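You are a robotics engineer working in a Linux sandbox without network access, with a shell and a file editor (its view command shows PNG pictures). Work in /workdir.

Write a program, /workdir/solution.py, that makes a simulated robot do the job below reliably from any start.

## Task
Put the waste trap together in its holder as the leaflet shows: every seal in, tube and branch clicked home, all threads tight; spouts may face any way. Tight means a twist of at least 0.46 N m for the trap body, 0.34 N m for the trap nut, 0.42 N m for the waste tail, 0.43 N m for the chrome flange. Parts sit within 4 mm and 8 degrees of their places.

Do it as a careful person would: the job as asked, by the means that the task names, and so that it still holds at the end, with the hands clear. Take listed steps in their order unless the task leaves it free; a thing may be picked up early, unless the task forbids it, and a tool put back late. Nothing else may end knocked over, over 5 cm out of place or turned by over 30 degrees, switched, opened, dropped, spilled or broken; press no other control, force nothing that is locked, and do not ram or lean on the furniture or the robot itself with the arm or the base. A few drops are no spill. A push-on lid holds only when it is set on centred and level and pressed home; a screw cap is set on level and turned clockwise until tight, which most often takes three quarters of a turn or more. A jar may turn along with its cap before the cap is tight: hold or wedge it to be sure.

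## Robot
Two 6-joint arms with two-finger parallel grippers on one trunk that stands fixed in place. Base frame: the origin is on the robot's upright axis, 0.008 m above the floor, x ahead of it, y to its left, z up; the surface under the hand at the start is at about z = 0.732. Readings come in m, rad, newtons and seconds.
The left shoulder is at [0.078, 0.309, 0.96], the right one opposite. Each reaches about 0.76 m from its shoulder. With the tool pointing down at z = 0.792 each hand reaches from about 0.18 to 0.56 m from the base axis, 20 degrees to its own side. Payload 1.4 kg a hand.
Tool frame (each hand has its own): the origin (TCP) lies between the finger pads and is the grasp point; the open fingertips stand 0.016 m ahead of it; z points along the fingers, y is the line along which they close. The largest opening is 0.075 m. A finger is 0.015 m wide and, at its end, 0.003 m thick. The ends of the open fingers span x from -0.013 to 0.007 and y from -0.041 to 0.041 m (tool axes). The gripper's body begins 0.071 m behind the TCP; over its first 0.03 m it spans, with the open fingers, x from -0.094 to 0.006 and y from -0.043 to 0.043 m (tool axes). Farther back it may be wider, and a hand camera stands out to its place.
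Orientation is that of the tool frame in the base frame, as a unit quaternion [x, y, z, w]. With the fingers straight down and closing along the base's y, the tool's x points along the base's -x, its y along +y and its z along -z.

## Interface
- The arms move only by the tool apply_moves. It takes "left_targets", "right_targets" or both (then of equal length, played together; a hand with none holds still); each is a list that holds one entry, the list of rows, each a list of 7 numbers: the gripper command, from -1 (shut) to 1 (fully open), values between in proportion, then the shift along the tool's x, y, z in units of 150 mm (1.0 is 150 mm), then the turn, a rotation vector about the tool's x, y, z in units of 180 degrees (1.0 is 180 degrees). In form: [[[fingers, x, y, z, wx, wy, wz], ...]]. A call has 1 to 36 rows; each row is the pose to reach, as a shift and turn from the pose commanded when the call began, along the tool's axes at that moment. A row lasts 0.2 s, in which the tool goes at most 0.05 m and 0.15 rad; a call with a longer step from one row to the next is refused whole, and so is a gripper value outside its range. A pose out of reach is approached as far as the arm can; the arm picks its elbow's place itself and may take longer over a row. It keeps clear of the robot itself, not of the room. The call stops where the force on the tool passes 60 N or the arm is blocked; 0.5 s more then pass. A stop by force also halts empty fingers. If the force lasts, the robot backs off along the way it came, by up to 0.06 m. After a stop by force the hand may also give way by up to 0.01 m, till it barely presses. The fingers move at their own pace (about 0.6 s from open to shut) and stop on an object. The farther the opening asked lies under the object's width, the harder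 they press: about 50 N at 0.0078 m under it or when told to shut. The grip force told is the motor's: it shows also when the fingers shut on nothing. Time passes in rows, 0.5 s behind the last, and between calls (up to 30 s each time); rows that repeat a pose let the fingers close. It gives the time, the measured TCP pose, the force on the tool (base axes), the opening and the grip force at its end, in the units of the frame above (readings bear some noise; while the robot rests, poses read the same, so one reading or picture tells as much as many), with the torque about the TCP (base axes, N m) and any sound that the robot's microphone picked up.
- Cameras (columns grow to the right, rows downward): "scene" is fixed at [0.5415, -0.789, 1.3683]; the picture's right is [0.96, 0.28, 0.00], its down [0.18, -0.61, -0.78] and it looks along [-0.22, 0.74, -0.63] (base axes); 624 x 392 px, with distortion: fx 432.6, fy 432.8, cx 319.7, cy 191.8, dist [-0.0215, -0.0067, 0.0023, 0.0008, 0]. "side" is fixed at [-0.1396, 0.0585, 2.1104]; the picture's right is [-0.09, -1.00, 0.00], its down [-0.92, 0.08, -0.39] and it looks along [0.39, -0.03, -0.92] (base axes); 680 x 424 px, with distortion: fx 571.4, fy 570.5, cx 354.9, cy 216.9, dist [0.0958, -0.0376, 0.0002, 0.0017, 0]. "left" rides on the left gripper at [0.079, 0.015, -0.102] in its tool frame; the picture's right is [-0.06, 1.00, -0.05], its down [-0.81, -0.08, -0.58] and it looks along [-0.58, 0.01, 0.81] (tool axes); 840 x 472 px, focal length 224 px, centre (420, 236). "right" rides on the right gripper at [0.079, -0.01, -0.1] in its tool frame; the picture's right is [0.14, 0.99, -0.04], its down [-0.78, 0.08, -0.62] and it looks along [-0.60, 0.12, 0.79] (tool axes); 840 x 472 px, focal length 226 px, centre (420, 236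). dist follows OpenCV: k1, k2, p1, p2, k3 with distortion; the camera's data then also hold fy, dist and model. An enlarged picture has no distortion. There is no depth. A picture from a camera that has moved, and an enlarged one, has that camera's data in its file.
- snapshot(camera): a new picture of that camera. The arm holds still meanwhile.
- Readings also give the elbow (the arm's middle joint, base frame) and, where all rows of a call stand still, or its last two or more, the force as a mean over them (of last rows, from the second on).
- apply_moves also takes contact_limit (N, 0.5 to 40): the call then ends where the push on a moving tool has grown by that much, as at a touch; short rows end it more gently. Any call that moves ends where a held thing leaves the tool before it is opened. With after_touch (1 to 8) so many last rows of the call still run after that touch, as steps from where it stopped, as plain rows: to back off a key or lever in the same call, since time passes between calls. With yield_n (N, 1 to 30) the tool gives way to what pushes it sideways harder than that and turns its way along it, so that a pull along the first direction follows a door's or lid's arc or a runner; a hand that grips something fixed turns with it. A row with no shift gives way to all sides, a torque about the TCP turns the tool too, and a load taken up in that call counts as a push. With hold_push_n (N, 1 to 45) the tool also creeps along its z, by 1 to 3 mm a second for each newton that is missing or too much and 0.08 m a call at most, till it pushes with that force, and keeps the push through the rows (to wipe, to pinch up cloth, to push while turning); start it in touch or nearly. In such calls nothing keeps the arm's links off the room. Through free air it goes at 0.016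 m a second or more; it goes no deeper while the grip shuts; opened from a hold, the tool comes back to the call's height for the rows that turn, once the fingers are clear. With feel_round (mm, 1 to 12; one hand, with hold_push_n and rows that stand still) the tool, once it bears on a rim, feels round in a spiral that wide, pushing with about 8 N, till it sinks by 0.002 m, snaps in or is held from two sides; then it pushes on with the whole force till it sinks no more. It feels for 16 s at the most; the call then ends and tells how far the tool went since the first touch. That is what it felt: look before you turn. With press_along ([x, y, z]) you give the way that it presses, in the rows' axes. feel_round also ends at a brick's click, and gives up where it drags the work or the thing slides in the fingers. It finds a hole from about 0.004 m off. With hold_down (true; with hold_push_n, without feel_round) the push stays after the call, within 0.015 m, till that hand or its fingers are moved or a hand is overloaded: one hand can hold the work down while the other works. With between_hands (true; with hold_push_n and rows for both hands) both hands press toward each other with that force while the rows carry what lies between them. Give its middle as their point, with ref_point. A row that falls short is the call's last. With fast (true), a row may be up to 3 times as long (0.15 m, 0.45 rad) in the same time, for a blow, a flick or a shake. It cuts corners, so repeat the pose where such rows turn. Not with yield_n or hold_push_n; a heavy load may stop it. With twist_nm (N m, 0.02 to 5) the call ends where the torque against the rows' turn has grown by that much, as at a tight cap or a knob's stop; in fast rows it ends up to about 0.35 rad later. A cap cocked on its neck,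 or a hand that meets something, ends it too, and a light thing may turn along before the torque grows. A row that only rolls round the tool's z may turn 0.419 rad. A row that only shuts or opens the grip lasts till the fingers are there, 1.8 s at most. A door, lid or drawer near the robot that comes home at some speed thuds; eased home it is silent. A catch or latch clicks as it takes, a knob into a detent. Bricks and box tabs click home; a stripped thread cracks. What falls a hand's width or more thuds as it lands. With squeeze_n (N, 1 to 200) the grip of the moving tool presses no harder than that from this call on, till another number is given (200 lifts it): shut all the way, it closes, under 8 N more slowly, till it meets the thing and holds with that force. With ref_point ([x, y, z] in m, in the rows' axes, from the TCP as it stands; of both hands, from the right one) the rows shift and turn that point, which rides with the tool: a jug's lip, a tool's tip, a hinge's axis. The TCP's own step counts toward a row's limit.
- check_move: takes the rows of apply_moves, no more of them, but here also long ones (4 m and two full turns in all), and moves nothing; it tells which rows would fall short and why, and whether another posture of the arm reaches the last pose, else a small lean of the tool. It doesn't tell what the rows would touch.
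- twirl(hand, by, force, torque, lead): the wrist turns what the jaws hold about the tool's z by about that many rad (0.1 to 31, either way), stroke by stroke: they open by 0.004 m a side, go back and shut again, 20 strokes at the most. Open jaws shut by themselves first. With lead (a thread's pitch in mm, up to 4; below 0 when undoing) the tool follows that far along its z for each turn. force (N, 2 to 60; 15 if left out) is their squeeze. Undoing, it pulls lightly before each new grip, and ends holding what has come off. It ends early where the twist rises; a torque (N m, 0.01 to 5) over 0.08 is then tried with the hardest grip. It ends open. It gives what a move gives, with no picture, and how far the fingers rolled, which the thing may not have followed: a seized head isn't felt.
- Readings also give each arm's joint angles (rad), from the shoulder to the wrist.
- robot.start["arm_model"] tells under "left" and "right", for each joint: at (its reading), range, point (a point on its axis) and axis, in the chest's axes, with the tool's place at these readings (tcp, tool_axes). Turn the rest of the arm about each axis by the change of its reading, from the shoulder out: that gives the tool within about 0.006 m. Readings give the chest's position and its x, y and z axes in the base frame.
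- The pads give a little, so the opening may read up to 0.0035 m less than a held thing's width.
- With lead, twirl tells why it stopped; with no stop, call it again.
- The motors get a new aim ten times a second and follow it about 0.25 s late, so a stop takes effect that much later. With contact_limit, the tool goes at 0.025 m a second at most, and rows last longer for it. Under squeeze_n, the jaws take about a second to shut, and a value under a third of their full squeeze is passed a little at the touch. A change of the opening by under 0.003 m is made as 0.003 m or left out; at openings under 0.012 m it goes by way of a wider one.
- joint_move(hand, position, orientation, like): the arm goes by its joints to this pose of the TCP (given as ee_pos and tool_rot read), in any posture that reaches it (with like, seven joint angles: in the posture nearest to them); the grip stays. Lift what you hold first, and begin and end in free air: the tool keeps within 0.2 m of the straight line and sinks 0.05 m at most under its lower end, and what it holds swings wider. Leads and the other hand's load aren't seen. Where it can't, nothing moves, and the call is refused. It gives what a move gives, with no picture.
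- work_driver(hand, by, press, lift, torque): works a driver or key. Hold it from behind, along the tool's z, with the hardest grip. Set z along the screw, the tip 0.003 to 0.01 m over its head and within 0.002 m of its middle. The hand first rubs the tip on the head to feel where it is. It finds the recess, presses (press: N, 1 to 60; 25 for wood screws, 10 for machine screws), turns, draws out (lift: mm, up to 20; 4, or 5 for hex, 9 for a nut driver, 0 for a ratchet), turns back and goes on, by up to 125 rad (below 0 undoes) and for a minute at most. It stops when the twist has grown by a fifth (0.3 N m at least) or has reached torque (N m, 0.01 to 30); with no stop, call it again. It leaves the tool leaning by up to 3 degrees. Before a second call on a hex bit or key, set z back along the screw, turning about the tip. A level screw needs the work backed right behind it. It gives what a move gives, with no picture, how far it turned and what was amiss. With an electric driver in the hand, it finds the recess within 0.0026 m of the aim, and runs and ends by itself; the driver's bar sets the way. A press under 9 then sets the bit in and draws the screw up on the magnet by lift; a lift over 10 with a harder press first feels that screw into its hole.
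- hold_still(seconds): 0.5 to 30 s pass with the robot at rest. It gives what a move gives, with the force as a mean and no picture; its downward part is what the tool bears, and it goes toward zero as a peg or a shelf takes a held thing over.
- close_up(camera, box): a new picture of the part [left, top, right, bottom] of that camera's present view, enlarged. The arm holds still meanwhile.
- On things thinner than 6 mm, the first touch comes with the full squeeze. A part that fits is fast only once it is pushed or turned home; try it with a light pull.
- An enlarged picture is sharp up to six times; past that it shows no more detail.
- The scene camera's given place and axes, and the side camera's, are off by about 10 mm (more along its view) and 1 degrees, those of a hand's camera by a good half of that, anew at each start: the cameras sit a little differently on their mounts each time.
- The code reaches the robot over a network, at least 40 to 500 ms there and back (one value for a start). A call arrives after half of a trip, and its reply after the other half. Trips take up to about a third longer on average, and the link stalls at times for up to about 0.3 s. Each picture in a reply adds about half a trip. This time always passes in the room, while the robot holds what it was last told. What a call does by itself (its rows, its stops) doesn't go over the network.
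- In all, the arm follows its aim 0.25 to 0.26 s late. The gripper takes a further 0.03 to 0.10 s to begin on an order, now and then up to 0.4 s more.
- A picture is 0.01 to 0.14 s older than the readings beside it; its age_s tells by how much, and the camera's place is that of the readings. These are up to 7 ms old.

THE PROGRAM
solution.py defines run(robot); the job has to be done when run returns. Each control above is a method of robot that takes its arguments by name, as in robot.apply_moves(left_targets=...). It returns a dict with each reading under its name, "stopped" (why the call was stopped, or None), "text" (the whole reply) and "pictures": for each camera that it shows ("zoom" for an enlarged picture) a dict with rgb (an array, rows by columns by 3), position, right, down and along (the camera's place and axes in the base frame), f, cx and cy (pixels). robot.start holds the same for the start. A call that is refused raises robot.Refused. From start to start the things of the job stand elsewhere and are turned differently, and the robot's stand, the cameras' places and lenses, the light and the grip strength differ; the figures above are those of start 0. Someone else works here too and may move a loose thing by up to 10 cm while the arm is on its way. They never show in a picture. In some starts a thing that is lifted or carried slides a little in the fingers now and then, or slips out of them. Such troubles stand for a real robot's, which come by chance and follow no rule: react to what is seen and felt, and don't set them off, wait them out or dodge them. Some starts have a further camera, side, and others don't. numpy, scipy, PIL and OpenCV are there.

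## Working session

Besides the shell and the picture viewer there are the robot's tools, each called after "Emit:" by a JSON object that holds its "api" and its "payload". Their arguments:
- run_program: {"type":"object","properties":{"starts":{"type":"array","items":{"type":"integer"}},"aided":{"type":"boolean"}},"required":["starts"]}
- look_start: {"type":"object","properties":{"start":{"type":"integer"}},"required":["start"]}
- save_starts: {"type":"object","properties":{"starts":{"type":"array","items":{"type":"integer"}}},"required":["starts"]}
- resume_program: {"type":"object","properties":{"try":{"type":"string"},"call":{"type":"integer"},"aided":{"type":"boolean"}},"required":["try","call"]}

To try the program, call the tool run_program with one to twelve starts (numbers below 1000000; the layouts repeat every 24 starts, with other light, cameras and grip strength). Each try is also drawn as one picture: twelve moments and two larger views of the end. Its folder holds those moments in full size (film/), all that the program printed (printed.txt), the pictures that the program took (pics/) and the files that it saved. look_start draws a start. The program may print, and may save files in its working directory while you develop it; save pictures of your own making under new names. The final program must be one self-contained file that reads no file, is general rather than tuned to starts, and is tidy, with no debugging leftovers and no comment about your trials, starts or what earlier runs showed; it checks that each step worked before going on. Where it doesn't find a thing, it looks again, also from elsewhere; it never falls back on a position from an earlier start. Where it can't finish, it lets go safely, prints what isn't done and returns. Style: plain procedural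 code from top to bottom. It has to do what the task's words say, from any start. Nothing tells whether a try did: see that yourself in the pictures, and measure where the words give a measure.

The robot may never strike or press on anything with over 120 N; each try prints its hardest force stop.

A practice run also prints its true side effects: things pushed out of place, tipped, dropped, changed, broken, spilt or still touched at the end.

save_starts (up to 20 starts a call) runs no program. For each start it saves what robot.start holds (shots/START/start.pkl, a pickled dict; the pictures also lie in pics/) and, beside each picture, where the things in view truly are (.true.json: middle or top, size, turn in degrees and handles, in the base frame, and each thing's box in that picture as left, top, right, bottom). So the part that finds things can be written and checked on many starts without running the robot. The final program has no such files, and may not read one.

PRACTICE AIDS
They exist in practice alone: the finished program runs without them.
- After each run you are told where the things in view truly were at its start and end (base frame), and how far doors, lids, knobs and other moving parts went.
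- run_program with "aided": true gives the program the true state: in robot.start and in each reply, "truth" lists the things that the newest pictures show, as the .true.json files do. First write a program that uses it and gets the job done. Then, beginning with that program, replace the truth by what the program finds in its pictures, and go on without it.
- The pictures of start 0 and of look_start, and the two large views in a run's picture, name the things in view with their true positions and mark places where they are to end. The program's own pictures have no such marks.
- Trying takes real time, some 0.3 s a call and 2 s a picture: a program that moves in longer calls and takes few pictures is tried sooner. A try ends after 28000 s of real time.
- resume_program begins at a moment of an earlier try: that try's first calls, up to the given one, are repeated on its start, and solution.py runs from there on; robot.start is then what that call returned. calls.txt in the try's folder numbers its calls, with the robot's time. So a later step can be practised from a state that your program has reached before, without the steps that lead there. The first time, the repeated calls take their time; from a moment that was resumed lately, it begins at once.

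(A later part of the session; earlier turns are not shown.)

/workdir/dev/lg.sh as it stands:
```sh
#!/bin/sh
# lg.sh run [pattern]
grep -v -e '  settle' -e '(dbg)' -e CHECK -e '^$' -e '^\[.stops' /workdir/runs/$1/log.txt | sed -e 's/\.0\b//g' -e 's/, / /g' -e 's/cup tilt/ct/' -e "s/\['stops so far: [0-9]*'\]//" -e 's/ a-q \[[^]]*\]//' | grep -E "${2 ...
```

```bash
cd /workdir && cat src/a_kin.py src/b_arm.py src/d_shape.py
```

```text
import cv2
import numpy as np
from scipy import ndimage
from scipy.optimize import linear_sum_assignment
from scipy.spatial.transform import Rotation

MM = 0.001
DEG = np.pi / 180
UP = np.array([0.0, 0.0, 1.0])
HANDS = ("left", "right")
SIDE = {"left": 1, "right": -1}
FULL_GAP = 0.075
PINCH = np.array([0.0, 0.0, 0.008])  # the spot between the pads through which a held part's axis runs

# Arm: swing, shoulder, elbow, wrist pitch, wrist yaw, roll (the same signs for both arms).
UPPER_ARM, FOREARM, ELBOW_KINK = 0.264, 0.2522, 0.2402
WRIST_LINK, HAND_LINK, HAND_OFFSET = 0.074, 0.1664, 0.044
JOINT_LOW = np.array([-2.0, -1.536, 0.45, -1.536, -1.536, -2.059])
JOINT_HIGH = np.array([2.0, 2.059, 3.054, 1.536, 1.536, 2.059])

# What the program knows: the robot, its last reply, the hands, the board and the parts.
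world = {}


# ---------------------------------------------------------------- geometry

def unit(v):
    return v / np.maximum(np.linalg.norm(v, axis=-1, keepdims=True), 1e-12)


def turn(vector):
    return Rotation.from_rotvec(vector).as_matrix()


def turn_vector(matrix):
    return Rotation.from_matrix(matrix).as_rotvec()


def heading(angle):
    return np.stack([np.cos(angle), np.sin(angle), 0.0 * angle], -1)


def tool_axes(azimuth, lean):
    """Tool axes with a level closing line; the fingers lean from straight down toward the azimuth."""
    azimuth, lean = np.broadcast_arrays(np.asarray(azimuth, float), np.asarray(lean, float))
    ahead, cos, sin = heading(azimuth), np.cos(lean)[..., None], np.sin(lean)[..., None]
    return np.stack([-cos * ahead - sin * UP, heading(azimuth + np.pi / 2), sin * ahead - cos * UP], -1)


def shoulder(hand):
    return np.array([0.06, 0.3 * SIDE[hand], 0.96])


def arm_at(hand, q):
    """Tool position, tool axes, and the shoulder, elbow, wrist and hand joints' places."""
    swing, lift, bend, pitch, yaw, roll = np.moveaxis(np.asarray(q, float), -1, 0)
    out, across = heading(swing), heading(swing + np.pi / 2)

    def direction(angle):
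        return np.sin(angle)[..., None] * out + np.cos(angle)[..., None] * UP

    root = shoulder(hand) + 0.02 * out
    elbow = root + UPPER_ARM * direction(lift)
    wrist = elbow + FOREARM * direction(lift + bend - ELBOW_KINK)
    link, level_x = direction(lift + bend + pitch), direction(lift + bend + pitch + np.pi / 2)
    knuckle = wrist + WRIST_LINK * link
    z = np.cos(yaw)[..., None] * link + np.sin(yaw)[..., None] * across
    x = np.cos(roll)[..., None] * level_x + np.sin(roll)[..., None] * np.cross(z, level_x)
    axes = np.stack([x, np.cross(z, x), z], -1)
    return knuckle + HAND_LINK * z + HAND_OFFSET * x, axes, np.stack([root, elbow, wrist, knuckle], -2)


def joints_for(hand, position, axes):
    x, z = axes[..., 0], axes[..., 2]
    knuckle = position - HAND_LINK * z - HAND_OFFSET * x - shoulder(hand)
    swing = np.arctan2(knuckle[..., 1], knuckle[..., 0])
    out, across = heading(swing), heading(swing + np.pi / 2)
    yaw = np.arcsin(np.clip((z * across).sum(-1), -1, 1))
    link = np.arctan2((z * out).sum(-1), z[..., 2])
    link = np.where(link < -np.pi / 4, link + 2 * np.pi, link)
    far = (knuckle * out).sum(-1) - 0.02 - WRIST_LINK * np.sin(link)
    high = knuckle[..., 2] - WRIST_LINK * np.cos(link)
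    bend = np.arccos(np.clip((far ** 2 + high ** 2 - UPPER_ARM ** 2 - FOREARM ** 2) / (2 * UPPER_ARM * FOREARM), -1, 1))
    lift = np.arctan2(far, high) - np.arctan2(FOREARM * np.sin(bend), UPPER_ARM + FOREARM * np.cos(bend))
    level_x = np.cos(link)[..., None] * out - np.sin(link)[..., None] * UP
    roll = np.arctan2((x * np.cross(z, level_x)).sum(-1), (x * level_x).sum(-1))
    return np.stack([swing, lift, bend + ELBOW_KINK, link - lift - bend - ELBOW_KINK, yaw, roll], -1)


def joint_room(q):
    """How far, in rad, the joint that is nearest to an end of its range is from it."""
    return np.minimum(q - JOINT_LOW, JOINT_HIGH - q).min(-1)


# ---------------------------------------------------------------- readings and motion

JOINT_STIFFNESS = np.array([80.0, 80.0, 80.0, 10.0, 10.0, 10.0])  # N m per rad by which the command leads a joint
JOINT_LAG = np.array([0.22, 0.78, 0.66, 0.44, 0.4, 0.42]) * DEG  # how far friction holds a joint back
JOINT_DROOP = np.array([0, 0.18, 0.2, 0, 0, 0]) * DEG
JOINT_PLAY = np.array([0.17, 0, 0, 0, 0, 0]) * DEG  # how far a link that gravity does not load trails its motor
JOINT_SAG = (0.5, 1.9, 2.1)  # degrees per metre of lever, for shoulder, elbow and wrist
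FINE_JOINTS = [1, 3, 4]  # the joints that take small steps well
WIND_UP = 0.05  # the gears give by this share of the command's lead


def call(control, **arguments):
    reply = getattr(world["robot"], control)(**arguments)
    if "time_s" in reply:
        world["reply"] = reply
        world["heard"] += "".join(line for line in reply["text"].splitlines() if line.startswith("heard"))
    return reply


def clicked():
    return "snap" in world["heard"] or "click" in world["heard"]


def reading(hand, name):
    return np.array(world["reply"][f"{hand}_{name}"], float)


def read_joints(hand):
    return joints_for(hand, reading(hand, "ee_pos"), Rotation.from_quat(reading(hand, "tool_rot")).as_matrix())


def trailing(hand):
    """How far the links are behind their motors."""
    return world[hand]["play"] + WIND_UP * (world[hand]["aim"] - read_joints(hand))


def joint_errors(hand, q, fit):
    """What the true joint angles have beyond the motors' readings: zero offsets and sag."""
    _, axes, (root, elbow, wrist, knuckle) = arm_at(hand, q)
    out, weight = heading(q[0]), knuckle + 0.06 * axes[:, 2]
    levers = np.array([0.0, (0.6 * elbow + 0.6 * wrist + weight - 2.2 * root) @ out,
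                       (0.5 * wrist + weight - 1.5 * elbow) @ out, (weight - wrist) @ out, 0.0, 0.0])
    return DEG * (fit[:6] + levers * np.array([0.0, *fit[12:15], 0.0, 0.0]))


def true_joints(hand):
    q = read_joints(hand) - trailing(hand)
    return q + joint_errors(hand, q, world[hand]["fit"])


def true_pose(hand):
    return arm_at(hand, true_joints(hand))[:2]


def motor_joints(hand, q):
    fit = world[hand]["fit"]
    return q - joint_errors(hand, q - joint_errors(hand, q, fit), fit)


def command(hand, waypoints, gap=None, grip=None, speed=1.0, rest=0, **options):
    """Lead the commanded joints through the waypoints, and return why the motion was stopped, if it was.

    The fingers go to the opening grip before the arm moves, or to the opening gap on the way.
    """
    state = world[hand]
    state["gap"] = next(opening for opening in (grip, gap, state["gap"]) if opening is not None)
    line = [state["aim"]] * (1 if grip is None else 2)
    for q in waypoints:
        q = np.clip(q + max(JOINT_LOW[2] - q[2], 0) * np.array([0, -0.5, 1, -0.5, 0, 0]), JOINT_LOW, JOINT_HIGH)
        positions, axes, _ = arm_at(hand, np.linspace(line[-1], q, 9))
        shift = np.linalg.norm(np.diff(positions, axis=0), axis=1).max()
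        swing = np.linalg.norm(turn_vector(axes[1:] @ axes[:-1].transpose(0, 2, 1)), axis=1).max()
        steps = max(1, int(np.ceil(8 * max(shift / 0.045, swing / 0.14) / speed)))
        line += list(np.linspace(line[-1], q, steps + 1)[1:])
    line = line[1:] + [line[-1]] * rest
    for first in range(0, len(line), 36):
        chunk = np.array(line[first:first + 36])
        origin, frame, _ = arm_at(hand, state["aim"])
        positions, axes, _ = arm_at(hand, chunk)
        rows = np.c_[np.full(len(chunk), 2 * state["gap"] / FULL_GAP - 1), (positions - origin) @ frame / 0.15,
                     turn_vector(frame.T @ axes) / np.pi]
        reply = call("apply_moves", **{f"{hand}_targets": [rows.tolist()]}, **options)
        for aim in chunk:
            lead = state["lead"] + aim - state["aim"]
            state.update(aim=aim, lead=np.clip(lead, -JOINT_LAG, JOINT_LAG))
            state["play"] = np.clip(state["play"] + lead - state["lead"], -JOINT_PLAY, JOINT_PLAY)
        if reply["stopped"]:
            state.update(aim=read_joints(hand), lead=0.0, stopped=True)
        check_hold(hand)
        if reply["stopped"]:
            return reply["stopped"]
    return None


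def renew_command(hand):
    """After a stop the commanded pose is only roughly known. In free air, set it to the pose that is read."""
    q = read_joints(hand)
    try:
        call("joint_move", hand=hand, position=reading(hand, "ee_pos").tolist(), orientation=reading(hand, "tool_rot").tolist(),
             like=reading(hand, "joint angles").tolist())
    except world["robot"].Refused:
        return
    world[hand].update(aim=q, lead=0.0, stopped=False)


def work_point(hand, q):
    """Where the held part's foot is, or else the spot between the fingertips."""
    position, axes, _ = arm_at(hand, q)
    return position + axes @ (world[hand]["load"]["foot"] if world[hand]["load"] else PINCH)


def jacobian(hand, q):
    """How the work point moves with each joint."""
    return (work_point(hand, q + 1e-5 * np.eye(6)) - work_point(hand, q)).T / 1e-5


def fine_step(hand, q, shift, joints=FINE_JOINTS):
    """The turns of some joints that shift the work point; two joints see to the level part of the shift only."""
    step = np.zeros(6)
    step[joints] = np.linalg.lstsq(jacobian(hand, q)[:len(joints), joints], shift[:len(joints)], rcond=0.1)[0]
    return step


def without_jerks(hand, waypoints):
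    """Swing and elbow jerk when they are asked for a small step: leave such steps to shoulder and wrist."""
    path, now = np.array(waypoints), true_joints(hand)
    for joint in np.eye(6)[[0, 2]]:
        spared = (path - now) * joint
        other = path - spared + [fine_step(hand, q, jacobian(hand, q) @ step) for q, step in zip(path, spared)]
        askew = np.linalg.norm(arm_at(hand, other)[1][..., 2] - arm_at(hand, path)[1][..., 2], axis=1).max()
        if askew < 1.5 * DEG and np.abs(work_point(hand, other) - work_point(hand, path)).max() < 0.5 * MM:
            path = other
    return path


def effort(hand, q, push, twist):
    """The lead with which the joints press down with a push (N) and turn clockwise with a twist (N m)."""
    upright = turn_vector(arm_at(hand, q + 1e-5 * np.eye(6))[1] @ arm_at(hand, q)[1].T)[:, 2] / 1e-5
    return -(push * jacobian(hand, q)[2] + twist * upright) / JOINT_STIFFNESS


def go(hand, waypoints, push=0.0, twist=0.0, **options):
    """Move through true joint angles, leading each joint by what its friction holds back."""
    path, last = [], read_joints(hand) - trailing(hand)
    way = np.clip((world[hand]["aim"] - last + JOINT_DROOP) / (JOINT_LAG + JOINT_PLAY), -1, 1)
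    for q, force, torque, _ in zip(without_jerks(hand, waypoints), *np.broadcast_arrays(push, twist, range(len(waypoints)))):
        motors = motor_joints(hand, q)
        way, last = np.clip(way + (motors - last) / (0.12 * DEG), -1, 1), motors
        path.append(motors + (JOINT_LAG + JOINT_PLAY) * way - JOINT_DROOP + effort(hand, q, force, torque))
    return command(hand, path, **options)


def miss(hand, q):
    """The way from the work point to where the true joint angles q would have it."""
    return work_point(hand, q) - work_point(hand, true_joints(hand))


def is_at(hand, q, sideways, upward):
    way = miss(hand, q)
    return np.hypot(*way[:2]) < sideways * MM and abs(way[2]) < upward * MM


def settle(hand, q, sideways=1.2, upward=1.6, tries=4):
    """Correct the command until the work point is within so many millimetres of where the joint angles q have it."""
    if not is_at(hand, q, 7, 9):
        go(hand, [q], speed=0.3)
    for _ in range(tries):
        if is_at(hand, q, sideways, upward):
            break
        joints = FINE_JOINTS[1:] if is_at(hand, q, np.inf, upward) else FINE_JOINTS
        step = np.clip(fine_step(hand, true_joints(hand), miss(hand, q), joints), -1.5 * DEG, 1.5 * DEG)
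        lead = world[hand]["aim"] - read_joints(hand) + JOINT_DROOP
        slack = np.clip(JOINT_LAG - lead * np.sign(step), 0, None) * np.sign(step)
        start = world[hand]["aim"] + slack * np.clip(np.abs(step) / (0.12 * DEG), 0, 1)
        if command(hand, [start + share * step for share in (0.4, 0.9)]):
            break


def rise(hand, height, **options):
    position, axes = true_pose(hand)
    for _ in range(3):
        start = true_pose(hand)[0]
        if not go(hand, [joints_for(hand, start + share * (position + height * UP - start), axes)
                         for share in (0.15, 0.5, 0.85, 1)], **options):
            break


def wake(robot):
    world.clear()
    world.update(robot=robot, reply=robot.start, heard="", fitted=["trap cup"], missing=set())
    for hand in HANDS:
        model, picture = robot.start["arm_model"][hand], robot.start["pictures"][hand]
        axes = Rotation.from_matrix(np.transpose(model["tool_axes"])).as_matrix()
        position = np.add(model["tcp"], robot.start["chest position"])
        world[hand] = dict(aim=read_joints(hand), lead=0.0, play=0.0, gap=FULL_GAP, load=None, stopped=False,
                           fit=np.r_[np.zeros(12), JOINT_SAG], lens=picture,
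                           mount=(axes.T @ (picture["position"] - position), axes.T @ told_axes(picture)))


# ---------------------------------------------------------------- cameras

def told_axes(picture):
    return Rotation.from_matrix(np.transpose([picture["right"], picture["down"], picture["along"]])).as_matrix()


def camera_on(hand, q, fit):
    """Place and axes of a hand's camera at true joint angles."""
    position, axes, _ = arm_at(hand, q)
    place, frame = world[hand]["mount"]
    axes = axes @ turn(fit[9:12] * DEG)
    return position + axes @ (place + fit[6:9] * MM), axes @ frame


def locate_camera(view, fit=None):
    hand, q = view["hand"], view["motors"]
    fit = world[hand]["fit"] if fit is None else fit
    view["q"] = q + joint_errors(hand, q, fit)
    view["place"], view["axes"] = camera_on(hand, view["q"], fit)
    return view


def project(view, points):
    """Array coordinates (column, row) of points in a view."""
    seen = (points - view["place"]) @ view["axes"]
    return view["f"] * seen[..., :2] / np.maximum(seen[..., 2:], 1e-6) + view["centre"]


def rays(view, pixels):
    flat = (np.asarray(pixels, float) - view["centre"]) / view["f"]
    return unit(np.concatenate([flat, np.ones_like(flat[..., :1])], -1)) @ view["axes"].T


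def look(hand, around=None):
    """A picture of the hand's camera, enlarged on the points given."""
    if around is None:
        picture = call("snapshot", camera=hand)["pictures"][hand]
    else:
        lens = world[hand]["lens"]
        size = np.array(lens["rgb"].shape[1::-1])
        wide = locate_camera(dict(hand=hand, motors=read_joints(hand), f=lens["f"], centre=size / 2))
        pixels = np.clip(project(wide, np.reshape(around, (-1, 3))), 0, size)
        half = size / 2 * np.clip((np.ptp(pixels, axis=0) / size).max(), 1 / 6, 0.95)
        middle = np.clip((pixels.min(0) + pixels.max(0)) / 2, half, size - half)
        box = [int(round(v)) for v in (*(middle - half), *(middle + half))]
        picture = call("close_up", camera=hand, box=box)["pictures"]["zoom"]
    place, frame = world[hand]["mount"]
    axes = told_axes(picture) @ frame.T
    return locate_camera(dict(hand=hand, rgb=picture["rgb"], f=picture["f"], gap=float(reading(hand, "finger_gap")),
                              centre=np.array([picture["cx"], picture["cy"]]) - 0.5,
                              motors=joints_for(hand, picture["position"] - axes @ place, axes) - trailing(hand)))


# ---------------------------------------------------------------- the parts

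def ring(inner, outer, height):
    return [(inner, 0), (outer, 0), (outer, height), (inner, height)]


# Half sections of the parts, (radius, height) in mm.
SECTIONS = {
    "trap cup": [(0, 18), (29.6, 18), (29.6, 36), (25.3, 36), (25.3, 52), (21.9, 52), (21.9, 19), (0, 19)],
    "black cup seal": ring(26.0, 29.6, 4),
    "trap body": [(26.2, 0), (29.4, 0), (29.4, 14.6), (27.6, 14.6), (27.6, 45.9), (22.5, 51), (20.65, 51), (20.65, 65),
                  (16.35, 65), (16.35, 29)],
    "dip tube": ring(13.3, 16, 70),
    "red pipe seal": ring(16.6, 20, 5),
    "yellow slip ring": ring(16.5, 20, 4),
    "trap nut": [(21.3, 0), (25.4, 0), (25.4, 22), (23.4, 24), (16.45, 24), (16.45, 20.8), (21.3, 20.8)],
    "hose branch": [(16.6, 0), (20.6, 0), (20.6, 37.9), (25.5, 37.9), (25.5, 41), (20.7, 41), (20.7, 56), (13.3, 56),
                    (13.3, 20)],
    "blue washer": ring(21.25, 25.5, 4),
    "waste tail": [(21.4, 0), (25.4, 0), (25.4, 19), (19.4, 19), (19.4, 42), (16.25, 42), (16.25, 15), (21.4, 15)],
    "overflow collar": ring(19.95, 25.5, 20),
    "orange sink seal": ring(20.15, 27, 6),
    "chrome flange": [(12.85, 0), (15.4, 0), (15.4, 20), (29, 20), (29, 26.5), (27.4, 28), (16, 28), (12.85, 24.9)],
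    "basin stopper": [(0, 0), (11.4, 0), (11.4, 9.8), (19, 9.8), (19, 12.8), (16.5, 14.9), (7.5, 14.9), (7.5, 25.9),
                      (5.9, 27.5), (0, 27.5)],
}

# Spouts: height of the centre line, radius, reach from the part's axis.
SPOUTS = {"trap body": (30 * MM, 14 * MM, 52 * MM), "hose branch": (20 * MM, 10 * MM, 48 * MM),
          "overflow collar": (10 * MM, 7.5 * MM, 45 * MM)}
# The thin rings are laid out on wooden bars.
RINGS = ("black cup seal", "red pipe seal", "yellow slip ring", "blue washer", "orange sink seal")
BAR_HEIGHT = 8 * MM
# Tints (see tint) and their spreads; the parts not listed are white.
WHITE = (0, -0.03, 5.3), (0.15, 0.18, 0.55)
GREY = (0, 0, 4.9), (0.15, 0.18, 0.42)
BLACK = (-0.1, -0.08, 3.7), (0.36, 0.3, 0.55)
TINTS = {"black cup seal": BLACK, "basin stopper": BLACK, "dip tube": GREY, "overflow collar": GREY,
         "chrome flange": ((0, -0.05, 5.1), (0.22, 0.28, 0.9)), "red pipe seal": ((1.0, -0.3, 4.3), (0.33, 0.6, 0.6)),
         "orange sink seal": ((0.5, -0.9, 5.05), (0.17, 0.7, 0.5)), "yellow slip ring": ((0.06, -0.8, 5.35), (0.13, 0.45, 0.5)),
         "blue washer": ((-0.65, 0.5, 4.8), (0.4, 0.25, 0.6))}
BOARD_HALF = np.array([0.1725, 0.38])
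# In the leaflet's order: the part over or into whose rim each one goes, and how far under that rim its foot ends, in mm.
SEATS = {"black cup seal": ("trap cup", 16), "trap body": ("trap cup", 12.5), "dip tube": ("trap body", 26.5),
         "red pipe seal": ("dip tube", 43.5), "yellow slip ring": ("dip tube", 38.5), "trap nut": ("dip tube", 54),
         "hose branch": ("dip tube", 16), "blue washer": ("hose branch", 15.5), "waste tail": ("hose branch", 12),
         "overflow collar": ("waste tail", 23), "orange sink seal": ("waste tail", 3), "chrome flange": ("waste tail", 17),
         "basin stopper": ("chrome flange", 10)}
# The radius, in mm, at which each part meets that rim.
BORES = {"black cup seal": 26, "trap body": 26.2, "dip tube": 16, "red pipe seal": 16.6, "yellow slip ring": 16.5, "trap nut": 16.5,
         "hose branch": 16.6, "blue washer": 21.3, "waste tail": 21.4, "overflow collar": 20, "orange sink seal": 20.2,
         "chrome flange": 15.4, "basin stopper": 11.4}
GOES_INSIDE = ("dip tube", "chrome flange", "basin stopper")
CLICKS = ("dip tube", "hose branch")
TIGHT = {"trap body": 0.46, "trap nut": 0.34, "waste tail": 0.42, "chrome flange": 0.43}
THREAD_LENGTH, THREAD_TURN = 6.5 * MM, 910 * DEG
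MOUTHS = {"trap nut": 20.8 * MM}  # height of the edge that meets the rim, where this is not the foot
```

```bash
cd /workdir && for s in 0 1 2 3 5; do echo "== $s"; sh dev/lg.sh 031_start$s 'ERR|RESULT|PICK|CRASH|SURVEY|on trap|started|TEXT' 170; done
```

```text
== 0
#2 PICK black cup seal right lean 20 -1 t 4
#45 on trap black cup seal [([0.3 -8.7] 2 -0.71) ([0.4 -12.1] 3 -0.74)] T [-7 10 -9] t48 ct0
#45 ERR Mishap: the black cup seal does not sit in its place.
#48 on trap black cup seal [([9.1 -9.8] 39 0.84) ([9.5 -9.7] 35 0.77)] T [-7 10 -9] t48 ct0
#48 PICK black cup seal right lean 20 1 t 59
#179 on trap black cup seal [([1.4 4.6] 6 0.91) ([1.4 4.6] 6 0.89)] T [1 0 -6] t7 ct59
#179 ERR Mishap: the black cup seal does not sit in its place.
#179 PICK black cup seal right lean 15 -1 t 197
#189 ERR Mishap: the grasp missed the black cup seal.
#189 PICK black cup seal right lean 15 -1 t 211
#199 ERR Mishap: the grasp missed the black cup seal.
#199 PICK black cup seal right lean 15 -1 t 223
#209 ERR Mishap: the grasp missed the black cup seal.
#209 PICK black cup seal right lean 15 -1 t 236
#219 ERR Mishap: the grasp missed the black cup seal.
#219 PICK black cup seal right lean 15 -1 t 249
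#229 ERR Mishap: the grasp missed the black cup seal.
#229 PICK black cup seal right lean 15 1 t 261
#307 on trap black cup seal [([2.2 -8.1] 10 0) ([0.9 -9.5] 5 -0.19)] T [-6 -2 -6] t19 ct55
#307 ERR Mishap: the black cup seal does not sit in its place.
RESULT black cup seal T [-6 -2 -6] t19 ct55 seat 16 t 337 18:36:53
#307 ERR Stopped: the black cup seal could not be fitted. Not done: black cup seal trap body dip tube red pipe seal yellow slip ring trap nut hose branch blue washer wast
== 1
#2 PICK black cup seal right lean 30 -1 t 4
#123 on trap black cup seal [([6.6 -4.1] 25 0.8) ([6.7 -4.1] 25 0.78)] T [-7 2 -6] t26 ct0
#123 ERR Mishap: the black cup seal does not sit in its place.
#123 PICK black cup seal right lean 30 1 t 118
#145 on trap black cup seal [([2.2 -2.7] 9 0.9) ([2.2 -2.7] 9 0.87)] T [-2 2 -3] t9 ct0
RESULT black cup seal T [-2 2 -3] t9 ct0 seat 16 t 141 18:28:51
#145 PICK trap body right lean 35 0 t 141
#179 started? 0 [4.4 -0.9] askew 1 T [4 -4 0] t1 ct0 T [-1 2 -5] t7 ct0
#194 started? 1 [1.4 -4.9] askew 0 T [1 -0 -4] t1 ct0 T [0 0 -8] t1 ct0
#226 TEXT stopped in row 18 (right hand): the torque grew by the amount asked; the commanded pose is now the measured one
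RESULT trap body T [0 -0 -13] t1 ct1 seat 12.5 t 295 18:34:16
#234 PICK dip tube left lean -45 0 t 295
#257 PICK dip tube right lean 40 0 t 332
#280 started? 0 [0.4 -7.7] askew 1 T [-0 -1 -8] t1 ct0 T [0 -0 -13] t0 ct0
#283 TEXT heard: snap
RESULT dip tube T [1 0 -27] t0 ct0 seat 26.5 t 368 18:36:21
#285 PICK red pipe seal right lean 52 1 t 368
#305 on trap red pipe seal [([1 -3.7] 21 0.52) ([1.2 -3.6] 21 0.51)] T [0 2 -5] t21 ct0
#305 ERR Mishap: the red pipe seal does not sit in its place.
#305 PICK red pipe seal right lean 50 -1 t 390
#311 ERR Mishap: the grasp missed the red pipe seal.
#311 PICK red pipe seal right lean 50 -1 t 404
#313 ERR Mishap: the red pipe seal is not where it was.
#316 on trap red pipe seal [([0.9 -4.5] 17 0.62) ([1 -4.5] 17 0.54)] T [1 0 -5] t17 ct0
#316 PICK red pipe seal right lean 45 -1 t 415
#327 ERR Mishap: the grasp missed the red pipe seal.
#327 PICK red pipe seal right lean 50 -1 t 436
#337 ERR Mishap: the grasp missed the red pipe seal.
#337 PICK red pipe seal right lean 50 -1 t 452
#347 ERR Mishap: the grasp missed the red pipe seal.
RESULT red pipe seal T [1 0 -5] t15 ct0 seat 43.5 t 464 18:39:22
#347 PICK yellow slip ring right lean 35 0 t 464
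#369 started? 0 [1.8 -0.7] askew 0 T [-2 -1 -1] t0 ct0 T [0 0 -8] t8 ct0
#385 started? 1 [0.7 -3.7] askew 0 T [0 -1 -4] t0 ct0 T [0 0 -10] t7 ct0
#396 on trap yellow slip ring [([2.4 -1.6] 6 0.91) ([2.6 -1.9] 6 0.91)] T [0 0 -36] t6 ct0
#396 ERR Mishap: the yellow slip ring does not sit in its place.
#396 PICK yellow slip ring right lean 40 0 t 518
#402 ERR Mishap: the grasp missed the yellow slip ring.
#402 PICK yellow slip ring right lean 40 0 t 527
#409 ERR Mishap: the grasp missed the yellow slip ring.
#409 PICK yellow slip ring right lean 40 0 t 536
#415 ERR Mishap: the grasp missed the yellow slip ring.
#415 PICK yellow slip ring right lean 40 0 t 544
#421 ERR Mishap: the grasp missed the yellow slip ring.
#421 PICK yellow slip ring right lean 40 0 t 551
#427 ERR Mishap: the grasp missed the yellow slip ring.
#427 PICK yellow slip ring right lean 40 0 t 558
#433 ERR Mishap: the grasp missed the yellow slip ring.
#433 PICK yellow slip ring right lean 40 0 t 566
#440 ERR Mishap: the grasp missed the yellow slip ring.
RESULT yellow slip ring T [-1 1 -36] t6 ct0 seat 38.5 t 575 18:42:53
#440 ERR Stopped: the yellow slip ring could not be fitted. Not done: yellow slip ring trap nut hose branch blue washer waste tail overflow collar orange sink seal chrome
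== 2
#2 PICK black cup seal left lean 15 1 t 5
#52 on trap black cup seal [([1 -4.4] 6 0.86) ([0.5 -3] 7 0.81)] T [0 -1 -4] t7 ct0
RESULT black cup seal T [0 -1 -4] t7 ct0 seat 16 t 55 18:25:44
#52 PICK trap body left lean 25 0 t 55
#72 started? 0 [0.7 -6.5] askew 1 T [-0 0 -5] t1 ct0 T [0 0 -9] t1 ct0
#87 TEXT stopped in row 27 (left hand): the torque grew by the amount asked; the commanded pose is now the measured one
RESULT trap body T [0 -0 -13] t1 ct1 seat 12.5 t 162 18:29:54
#96 PICK dip tube left lean -60 0 t 162
#114 PICK dip tube left lean 20 0 t 192
#130 started? 0 [1.1 -7] askew 2 T [1 -1 -9] t179 ct0 T [0 0 -12] t0 ct0
#140 ERR Mishap: the dip tube did not click.
#141 PICK dip tube left lean 20 0 t 228
#156 ERR Mishap: the dip tube did not click.
#157 PICK dip tube left lean 20 0 t 247
#170 ERR Mishap: the dip tube did not click.
#171 PICK dip tube left lean 20 0 t 266
#185 ERR Mishap: the dip tube did not click.
#186 PICK dip tube left lean 20 0 t 285
#201 ERR Mishap: the dip tube did not click.
#202 PICK dip tube left lean 20 0 t 305
#216 ERR Mishap: the dip tube did not click.
#217 PICK dip tube left lean 20 0 t 324
#232 ERR Mishap: the dip tube did not click.
#233 PICK dip tube left lean 20 0 t 344
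#248 ERR Mishap: the dip tube did not click.
RESULT dip tube T [-1 0 -28] t180 ct0 seat 26.5 t 362 18:38:45
#248 ERR Stopped: the dip tube could not be fitted. Not done: dip tube red pipe seal yellow slip ring trap nut hose branch blue washer waste tail overflow collar orange s
== 3
#2 PICK black cup seal left lean 30 1 t 5
#34 on trap black cup seal [([0.9 -1.6] 8 0.89) ([0.9 -1.6] 8 0.87)] T [-1 0 -2] t8 ct0
RESULT black cup seal T [-1 0 -2] t8 ct0 seat 16 t 38 18:25:54
#34 PICK trap body left lean 35 0 t 38
#36 ERR Mishap: the trap body is not where it was.
#43 PICK trap body left lean 50 0 t 62
#79 started? 0 [1.2 -3.8] askew 0 T [2 -1 -7] t2 ct2 T [1 0 -10] t2 ct2
#122 TEXT stopped in row 8 (left hand): the torque grew by the amount asked; the commanded pose is now the measured one
RESULT trap body T [-0 -0 -13] t0 ct0 seat 12.5 t 231 18:32:11
#133 PICK dip tube left lean -45 0 t 231
#149 PICK dip tube left lean 40 0 t 256
#165 started? 0 [0.9 -5.9] askew 0 T [-1 1 -5] t178 ct0 T [-0 -0 -13] t0 ct0
#176 ERR Mishap: the dip tube did not click.
#177 PICK dip tube left lean 40 0 t 293
#190 ERR Mishap: the dip tube did not click.
#191 PICK dip tube left lean 40 0 t 312
#208 ERR Mishap: the dip tube did not click.
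#209 PICK dip tube left lean 40 0 t 335
#225 ERR Mishap: the dip tube did not click.
#226 PICK dip tube left lean 40 0 t 356
#241 ERR Mishap: the dip tube did not click.
#242 PICK dip tube left lean 40 0 t 377
#257 ERR Mishap: the dip tube did not click.
#258 PICK dip tube left lean 40 0 t 398
#271 ERR Mishap: the dip tube did not click.
#272 PICK dip tube left lean 40 0 t 417
#285 ERR Mishap: the dip tube did not click.
RESULT dip tube T [-1 1 -27] t180 ct0 seat 26.5 t 434 18:41:26
#285 ERR Stopped: the dip tube could not be fitted. Not done: dip tube red pipe seal yellow slip ring trap nut hose branch blue washer waste tail overflow collar orange s
== 5
#2 PICK black cup seal left lean 30 1 t 4
#34 on trap black cup seal [([7 -4.2] 28 0.87) ([7 -4.1] 28 0.85)] T [-8 -1 -5] t29 ct0
#34 ERR Mishap: the black cup seal does not sit in its place.
#34 PICK black cup seal left lean 30 -1 t 41
#83 on trap black cup seal [([0.9 -6.2] 16 0.82) ([0.9 -6.2] 16 0.8)] T [-1 -1 -6] t16 ct0
RESULT black cup seal T [-1 -1 -6] t16 ct0 seat 16 t 95 18:26:58
#83 PICK trap body left lean 45 0 t 95
#115 started? 0 [3.9 0.4] askew 1 T [2 3 1] t1 ct0 T [0 -2 -6] t16 ct0
#136 started? 1 [3.8 -0.8] askew 0 T [4 3 -1] t1 ct0 T [0 0 -8] t13 ct0
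#150 started? 2 [1.9 -5.3] askew 1 T [2 -1 -5] t3 ct1 T [0 -1 -10] t0 ct1
#174 TEXT stopped in row 20 (left hand): the torque grew by the amount asked; the commanded pose is now the measured one
RESULT trap body T [-0 0 -12] t0 ct0 seat 12.5 t 276 18:33:44
#185 PICK dip tube left lean -50 0 t 276
#188 ERR Mishap: the dip tube is not where it was.
#194 PICK dip tube left lean -55 0 t 295
#204 TEXT stopped in row 3 (left hand): the held thing left the tool; the commanded pose is now the measured one
#205 ERR Mishap: the dip tube slipped out of the fingers.
#212 PICK dip tube left lean -55 0 t 326
#227 PICK dip tube left lean 35 0 t 353
#243 started? 0 [0.8 -6.7] askew 1 T [-1 -0 -7] t178 ct0 T [-0 0 -12] t0 ct0
#254 ERR Mishap: the dip tube did not click.
#255 PICK dip tube left lean 35 0 t 394
#269 ERR Mishap: the dip tube did not click.
#270 PICK dip tube left lean 35 0 t 416
#283 ERR Mishap: the dip tube did not click.
#284 PICK dip tube left lean 35 0 t 436
#298 ERR Mishap: the dip tube did not click.
#299 PICK dip tube left lean 35 0 t 458
#312 ERR Mishap: the dip tube did not click.
#313 PICK dip tube left lean 35 0 t 478
#326 ERR Mishap: the dip tube did not click.
RESULT dip tube T [-0 0 -27] t179 ct0 seat 26.5 t 497 18:41:44
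#326 ERR Stopped: the dip tube could not be fitted. Not done: dip tube red pipe seal yellow slip ring trap nut hose branch blue washer waste tail overflow collar orange s
```

```bash
cd /workdir && for s in 12 13 14 15 16; do cp runs/031_start$s/sv.pkl dev/sv/$s.pkl; echo "== $s"; sh dev/lg.sh 031_start$s 'ERR|RESULT|PICK|CRASH|SURVEY|on trap|started|TEXT' 130 | awk '!/grasp missed/ || c++<3'; done
```

```text
== 12
SURVEY {'trap nut': (10 1.39) 'hose branch': (7 1.12) 'chrome flange': (10 1.1) 'orange sink seal': (9 1.06) 'waste tail': (8 0.92
#63 PICK black cup seal left lean 15 1 t 134
#85 on trap black cup seal [([0.1 -5.8] 16 0.78) ([0.1 -5.8] 16 0.77)] T [0 0 -7] t16 ct0
RESULT black cup seal T [0 0 -7] t16 ct0 seat 16 t 190 18:28:28
#85 PICK trap body left lean 20 0 t 190
#118 started? 0 [0.7 -6.5] askew 0 T [-0 1 -7] t1 ct1 T [0 0 -10] t1 ct1
#130 TEXT stopped in row 26 (left hand): the torque grew by the amount asked; the commanded pose is now the measured one
RESULT trap body T [-0 -0 -13] t0 ct0 seat 12.5 t 307 18:32:44
#139 PICK dip tube left lean 54 0 t 307
#150 ERR Mishap: the grasp missed the dip tube.
#150 PICK dip tube left lean 52 0 t 324
#160 ERR Mishap: the grasp missed the dip tube.
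#160 PICK dip tube left lean 52 0 t 338
#170 ERR Mishap: the grasp missed the dip tube.
#170 PICK dip tube left lean 52 0 t 353
#180 PICK dip tube left lean 52 0 t 367
#190 PICK dip tube left lean 52 0 t 381
#200 PICK dip tube left lean 52 0 t 395
#210 PICK dip tube left lean 52 0 t 410
RESULT dip tube T [-71 361 -124] t91 ct0 seat 26.5 t 424 18:37:20
#220 ERR Stopped: the dip tube could not be fitted. Not done: dip tube red pipe seal yellow slip ring trap nut hose branch blue wa
== 13
SURVEY {'trap nut': (6 1.37) 'chrome flange': (7 1.35) 'yellow slip ring': (7 1.33) 'waste tail': (6 1.1) 'hose branch': (15 1.04)
#63 PICK black cup seal right lean 35 -1 t 150
#105 on trap black cup seal [([0.5 -2.8] 7 0.9) ([0.5 -2.8] 7 0.9)] T [0 0 -4] t7 ct0
RESULT black cup seal T [0 0 -4] t7 ct0 seat 16 t 229 18:30:09
#105 PICK trap body right lean 35 0 t 229
#135 started? 0 [1.2 -3.7] askew 1 T [2 1 -5] t3 ct0 T [0 0 -9] t2 ct0
#171 TEXT stopped in row 15 (right hand): the torque grew by the amount asked; the commanded pose is now the measured one
RESULT trap body T [1 -1 -13] t0 ct0 seat 12.5 t 382 18:35:26
#179 PICK dip tube left lean -50 0 t 382
#183 ERR Mishap: the dip tube is not where it was.
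#189 PICK dip tube left lean -45 0 t 408
#200 ERR Mishap: the grasp missed the dip tube.
#200 PICK dip tube left lean -40 0 t 430
#211 ERR Mishap: the grasp missed the dip tube.
#211 PICK dip tube left lean -40 0 t 447
#222 ERR Mishap: the grasp missed the dip tube.
#222 PICK dip tube left lean -40 0 t 464
#233 PICK dip tube left lean -40 0 t 481
#244 PICK dip tube left lean -40 0 t 498
#255 PICK dip tube left lean -40 0 t 515
RESULT dip tube T [97 123 -124] t90 ct0 seat 26.5 t 532 18:40:39
#266 ERR Stopped: the dip tube could not be fitted. Not done: dip tube red pipe seal yellow slip ring trap nut hose branch blue wa
== 14
SURVEY {'chrome flange': (12 1.21) 'trap nut': (11 1.11) 'waste tail': (11 1.03) 'overflow collar': (25 0.74) 'blue washer': (15 0
#63 PICK black cup seal right lean 20 -1 t 137
#117 on trap black cup seal [([0.3 -3.9] 10 0.88) ([0.3 -3.9] 10 0.84)] T [1 0 -6] t12 ct0
RESULT black cup seal T [1 0 -6] t12 ct0 seat 16 t 218 18:30:11
#117 PICK trap body right lean 20 0 t 218
#141 started? 0 [0.8 -5.4] askew 0 T [1 -0 -6] t1 ct1 T [1 0 -10] t1 ct1
#159 TEXT stopped in row 25 (right hand): the torque grew by the amount asked; the commanded pose is now the measured one
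RESULT trap body T [0 0 -13] t0 ct0 seat 12.5 t 332 18:34:28
#168 PICK dip tube right lean -45 0 t 332
#191 PICK dip tube right lean 25 0 t 366
#213 started? 0 [0.6 -7.6] askew 1 T [-0 1 -8] t1 ct0 T [0 -1 -13] t0 ct0
#221 TEXT heard: snap
RESULT dip tube T [-0 0 -27] t0 ct0 seat 26.5 t 407 18:36:54
#223 PICK red pipe seal right lean 25 -1 t 407
#257 on trap red pipe seal [([0.7 -35.8] 5 0.48) ([0.9 -29.4] 12 0.23)] T [-16 -4 -17] t83 ct0
RESULT red pipe seal T [-16 -4 -17] t83 ct0 seat 43.5 t 445 18:37:44
#257 PICK yellow slip ring right lean 40 0 t 445
#282 started? 0 [3.5 1.4] askew 2 T [9 -1 4] t11 ct0 T [-17 -5 -19] t87 ct0
#296 started? 1 [1.8 -8.4] askew 1 T [0 0 -6] t11 ct0 T [-205 -86 -148] t180 ct0
#302 on trap yellow slip ring [([0.6 0.9] 4 0.92) ([0.3 0.9] 4 0.92)] T [0 0 -43] t0 ct0
#302 ERR Mishap: the yellow slip ring does not sit in its place.
#302 PICK yellow slip ring right lean 30 0 t 493
#308 ERR Mishap: the grasp missed the yellow slip ring.
#308 PICK yellow slip ring left lean 58 0 t 503
#316 ERR Mishap: the grasp missed the yellow slip ring.
#316 PICK yellow slip ring left lean 60 0 t 519
#328 ERR Mishap: the grasp missed the yellow slip ring.
#328 PICK yellow slip ring right lean 40 0 t 534
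#341 PICK yellow slip ring left lean -30 0 t 560
#352 PICK yellow slip ring left lean -30 0 t 584
#363 PICK yellow slip ring left lean -30 0 t 600
RESULT yellow slip ring T [0 0 -43] t0 ct0 seat 38.5 t 615 18:41:33
#373 ERR Stopped: the yellow slip ring could not be fitted. Not done: yellow slip ring trap nut hose branch blue washer waste tail
== 15
SURVEY {'yellow slip ring': (15 1.41) 'orange sink seal': (15 1.27) 'trap nut': (12 1.21) 'blue washer': (10 1.2) 'chrome flange':
#63 PICK black cup seal left lean 20 1 t 153
#113 on trap black cup seal [([7.1 -5.8] 31 0.92) ([7.1 -5.8] 31 0.92)] T [-8 3 -7] t32 ct0
#113 ERR Mishap: the black cup seal does not sit in its place.
#113 PICK black cup seal left lean 20 -1 t 247
#195 on trap black cup seal [([1 -1.3] 12 0.13) ([0.2 -29.3] 9 -0.03)] T [2 1 -6] t4 ct58
#195 ERR Mishap: the black cup seal does not sit in its place.
#197 on trap black cup seal [([0.5 -2.2] 3 0.87) ([0.4 -2.1] 3 0.84)] T [2 1 -6] t4 ct58
RESULT black cup seal T [2 1 -6] t4 ct58 seat 16 t 348 18:35:51
#197 PICK trap body right lean 35 0 t 348
#221 started? 0 [1.1 1.4] askew 1 T [0 1 -3] t2 ct58 T [3 0 -6] t2 ct58
#246 started? 1 [1.6 1.7] askew 1 T [7 -2 -3] t1 ct60 T [4 0 -6] t1 ct60
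#269 started? 2 [1.7 2.1] askew 0 T [6 2 -3] t0 ct62 T [4 -1 -7] t1 ct62
#299 started? 3 [3.4 5.1] askew 4 T [7 1 -4] t4 ct63 T [5 1 -7] t3 ct63
#329 started? 4 [2.7 4.5] askew 1 T [6 3 -2] t1 ct59 T [3 0 -6] t1 ct59
#359 started? 5 [0.9 6.6] askew 3 T [6 4 -1] t2 ct58 T [3 0 -6] t3 ct58
#361 ERR Mishap: the trap body would not start on the trap cup.
#370 PICK trap body right lean 35 0 t 568
#392 started? 0 [5.1 0.5] askew 2 T [7 4 -3] t1 ct60 T [5 1 -6] t1 ct60
#420 started? 1 [3.1 -2.4] askew 1 T [5 -3 -3] t2 ct60 T [5 0 -7] t2 ct60
#441 started? 2 [3.1 -3.9] askew 1 T [0 -1 -3] t1 ct59 T [4 0 -6] t1 ct59
#474 TEXT stopped in row 3 (right hand): the held thing left the tool; the commanded pose is now the measured one
#475 ERR Mishap: the trap body slipped out of the fingers.
#479 on trap trap body [([0.9 2.2] 1 0.09) ([1.6 -14] 1 0.09)] T [4 -21 -3] t17 ct60
#482 on trap trap body [([2.6 -15.7] 1 0.08) ([4.2 -5.1] 1 0.08)] T [4 -21 -3] t17 ct60
#489 PICK trap body right lean -35 0 t 782
#492 ERR Mishap: the trap body is not where it was.
#499 PICK trap body right lean -45 0 t 815
#502 ERR Mishap: the trap body is not where it was.
#508 PICK trap body left lean -65 0 t 849
#524 PICK trap body left lean 25 0 t 884
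#542 started? 0 [1.8 -10.6] askew 2 T [-2 -3 6] t1 ct60 T [4 -3 -6] t7 ct60
#552 ERR Mishap: the trap body slipped out of the fingers.
#554 on trap trap body [([0.5 -16] 2 0.32) ([2.1 -14] 3 0.29)] T [2 5 -2] t2 ct59
#554 PICK trap body left lean 30 0 t 943
#572 ERR Mishap: the trap body slipped out of the fingers.
RESULT trap body T [-27 187 -63] t117 ct60 seat 12.5 t 989 18:58:19
#572 ERR Stopped: the trap body could not be fitted. Not done: trap body dip tube red pipe seal yellow slip ring trap nut hose bra
== 16
SURVEY {'orange sink seal': (5 1.45) 'trap nut': (4 1.31) 'red pipe seal': (7 1.21) 'chrome flange': (3 1.18) 'yellow slip ring': 
#63 PICK black cup seal left lean 15 1 t 133
#93 on trap black cup seal [([1.9 0.8] 7 0.91) ([1.9 0.7] 7 0.89)] T [3 0 0] t7 ct0
RESULT black cup seal T [3 0 0] t7 ct0 seat 16 t 197 18:29:29
#93 PICK trap body left lean 30 0 t 197
#111 started? 0 [0.8 -5.1] askew 2 T [1 0 -4] t2 ct0 T [0 1 -8] t2 ct0
#126 TEXT stopped in row 27 (left hand): the torque grew by the amount asked; the commanded pose is now the measured one
RESULT trap body T [1 -0 -12] t0 ct0 seat 12.5 t 300 18:33:18
#133 PICK dip tube left lean -45 0 t 300
#144 ERR Mishap: the grasp missed the dip tube.
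#144 PICK dip tube left lean -45 0 t 317
#154 ERR Mishap: the grasp missed the dip tube.
#154 PICK dip tube left lean -45 0 t 331
#164 ERR Mishap: the grasp missed the dip tube.
#164 PICK dip tube left lean -45 0 t 345
#185 PICK dip tube left lean 20 0 t 376
#204 started? 0 [0.6 -8.3] askew 1 T [0 -0 -9] t1 ct0 T [-0 0 -12] t0 ct0
#209 TEXT heard: snap
RESULT dip tube T [-1 -0 -28] t0 ct0 seat 26.5 t 409 18:37:13
#211 PICK red pipe seal left lean 20 1 t 409
#245 on trap red pipe seal [([4.4 -5.6] 34 0.9) ([3.6 -6.4] 39 0.89)] T [-5 2 -6] t48 ct0
#245 ERR Mishap: the red pipe seal does not sit in its place.
#245 PICK red pipe seal left lean 20 1 t 448
#256 PICK red pipe seal left lean 10 -1 t 464
#266 PICK red pipe seal left lean 15 -1 t 484
#276 PICK red pipe seal left lean 10 -1 t 504
#286 PICK red pipe seal left lean 10 -1 t 524
#296 PICK red pipe seal left lean 15 -1 t 543
#306 PICK red pipe seal left lean 10 -1 t 563
RESULT red pipe seal T [-6 2 -7] t51 ct0 seat 43.5 t 583 18:42:41
#316 ERR Stopped: the red pipe seal could not be fitted. Not done: red pipe seal yellow slip ring trap nut hose branch blue washer
```

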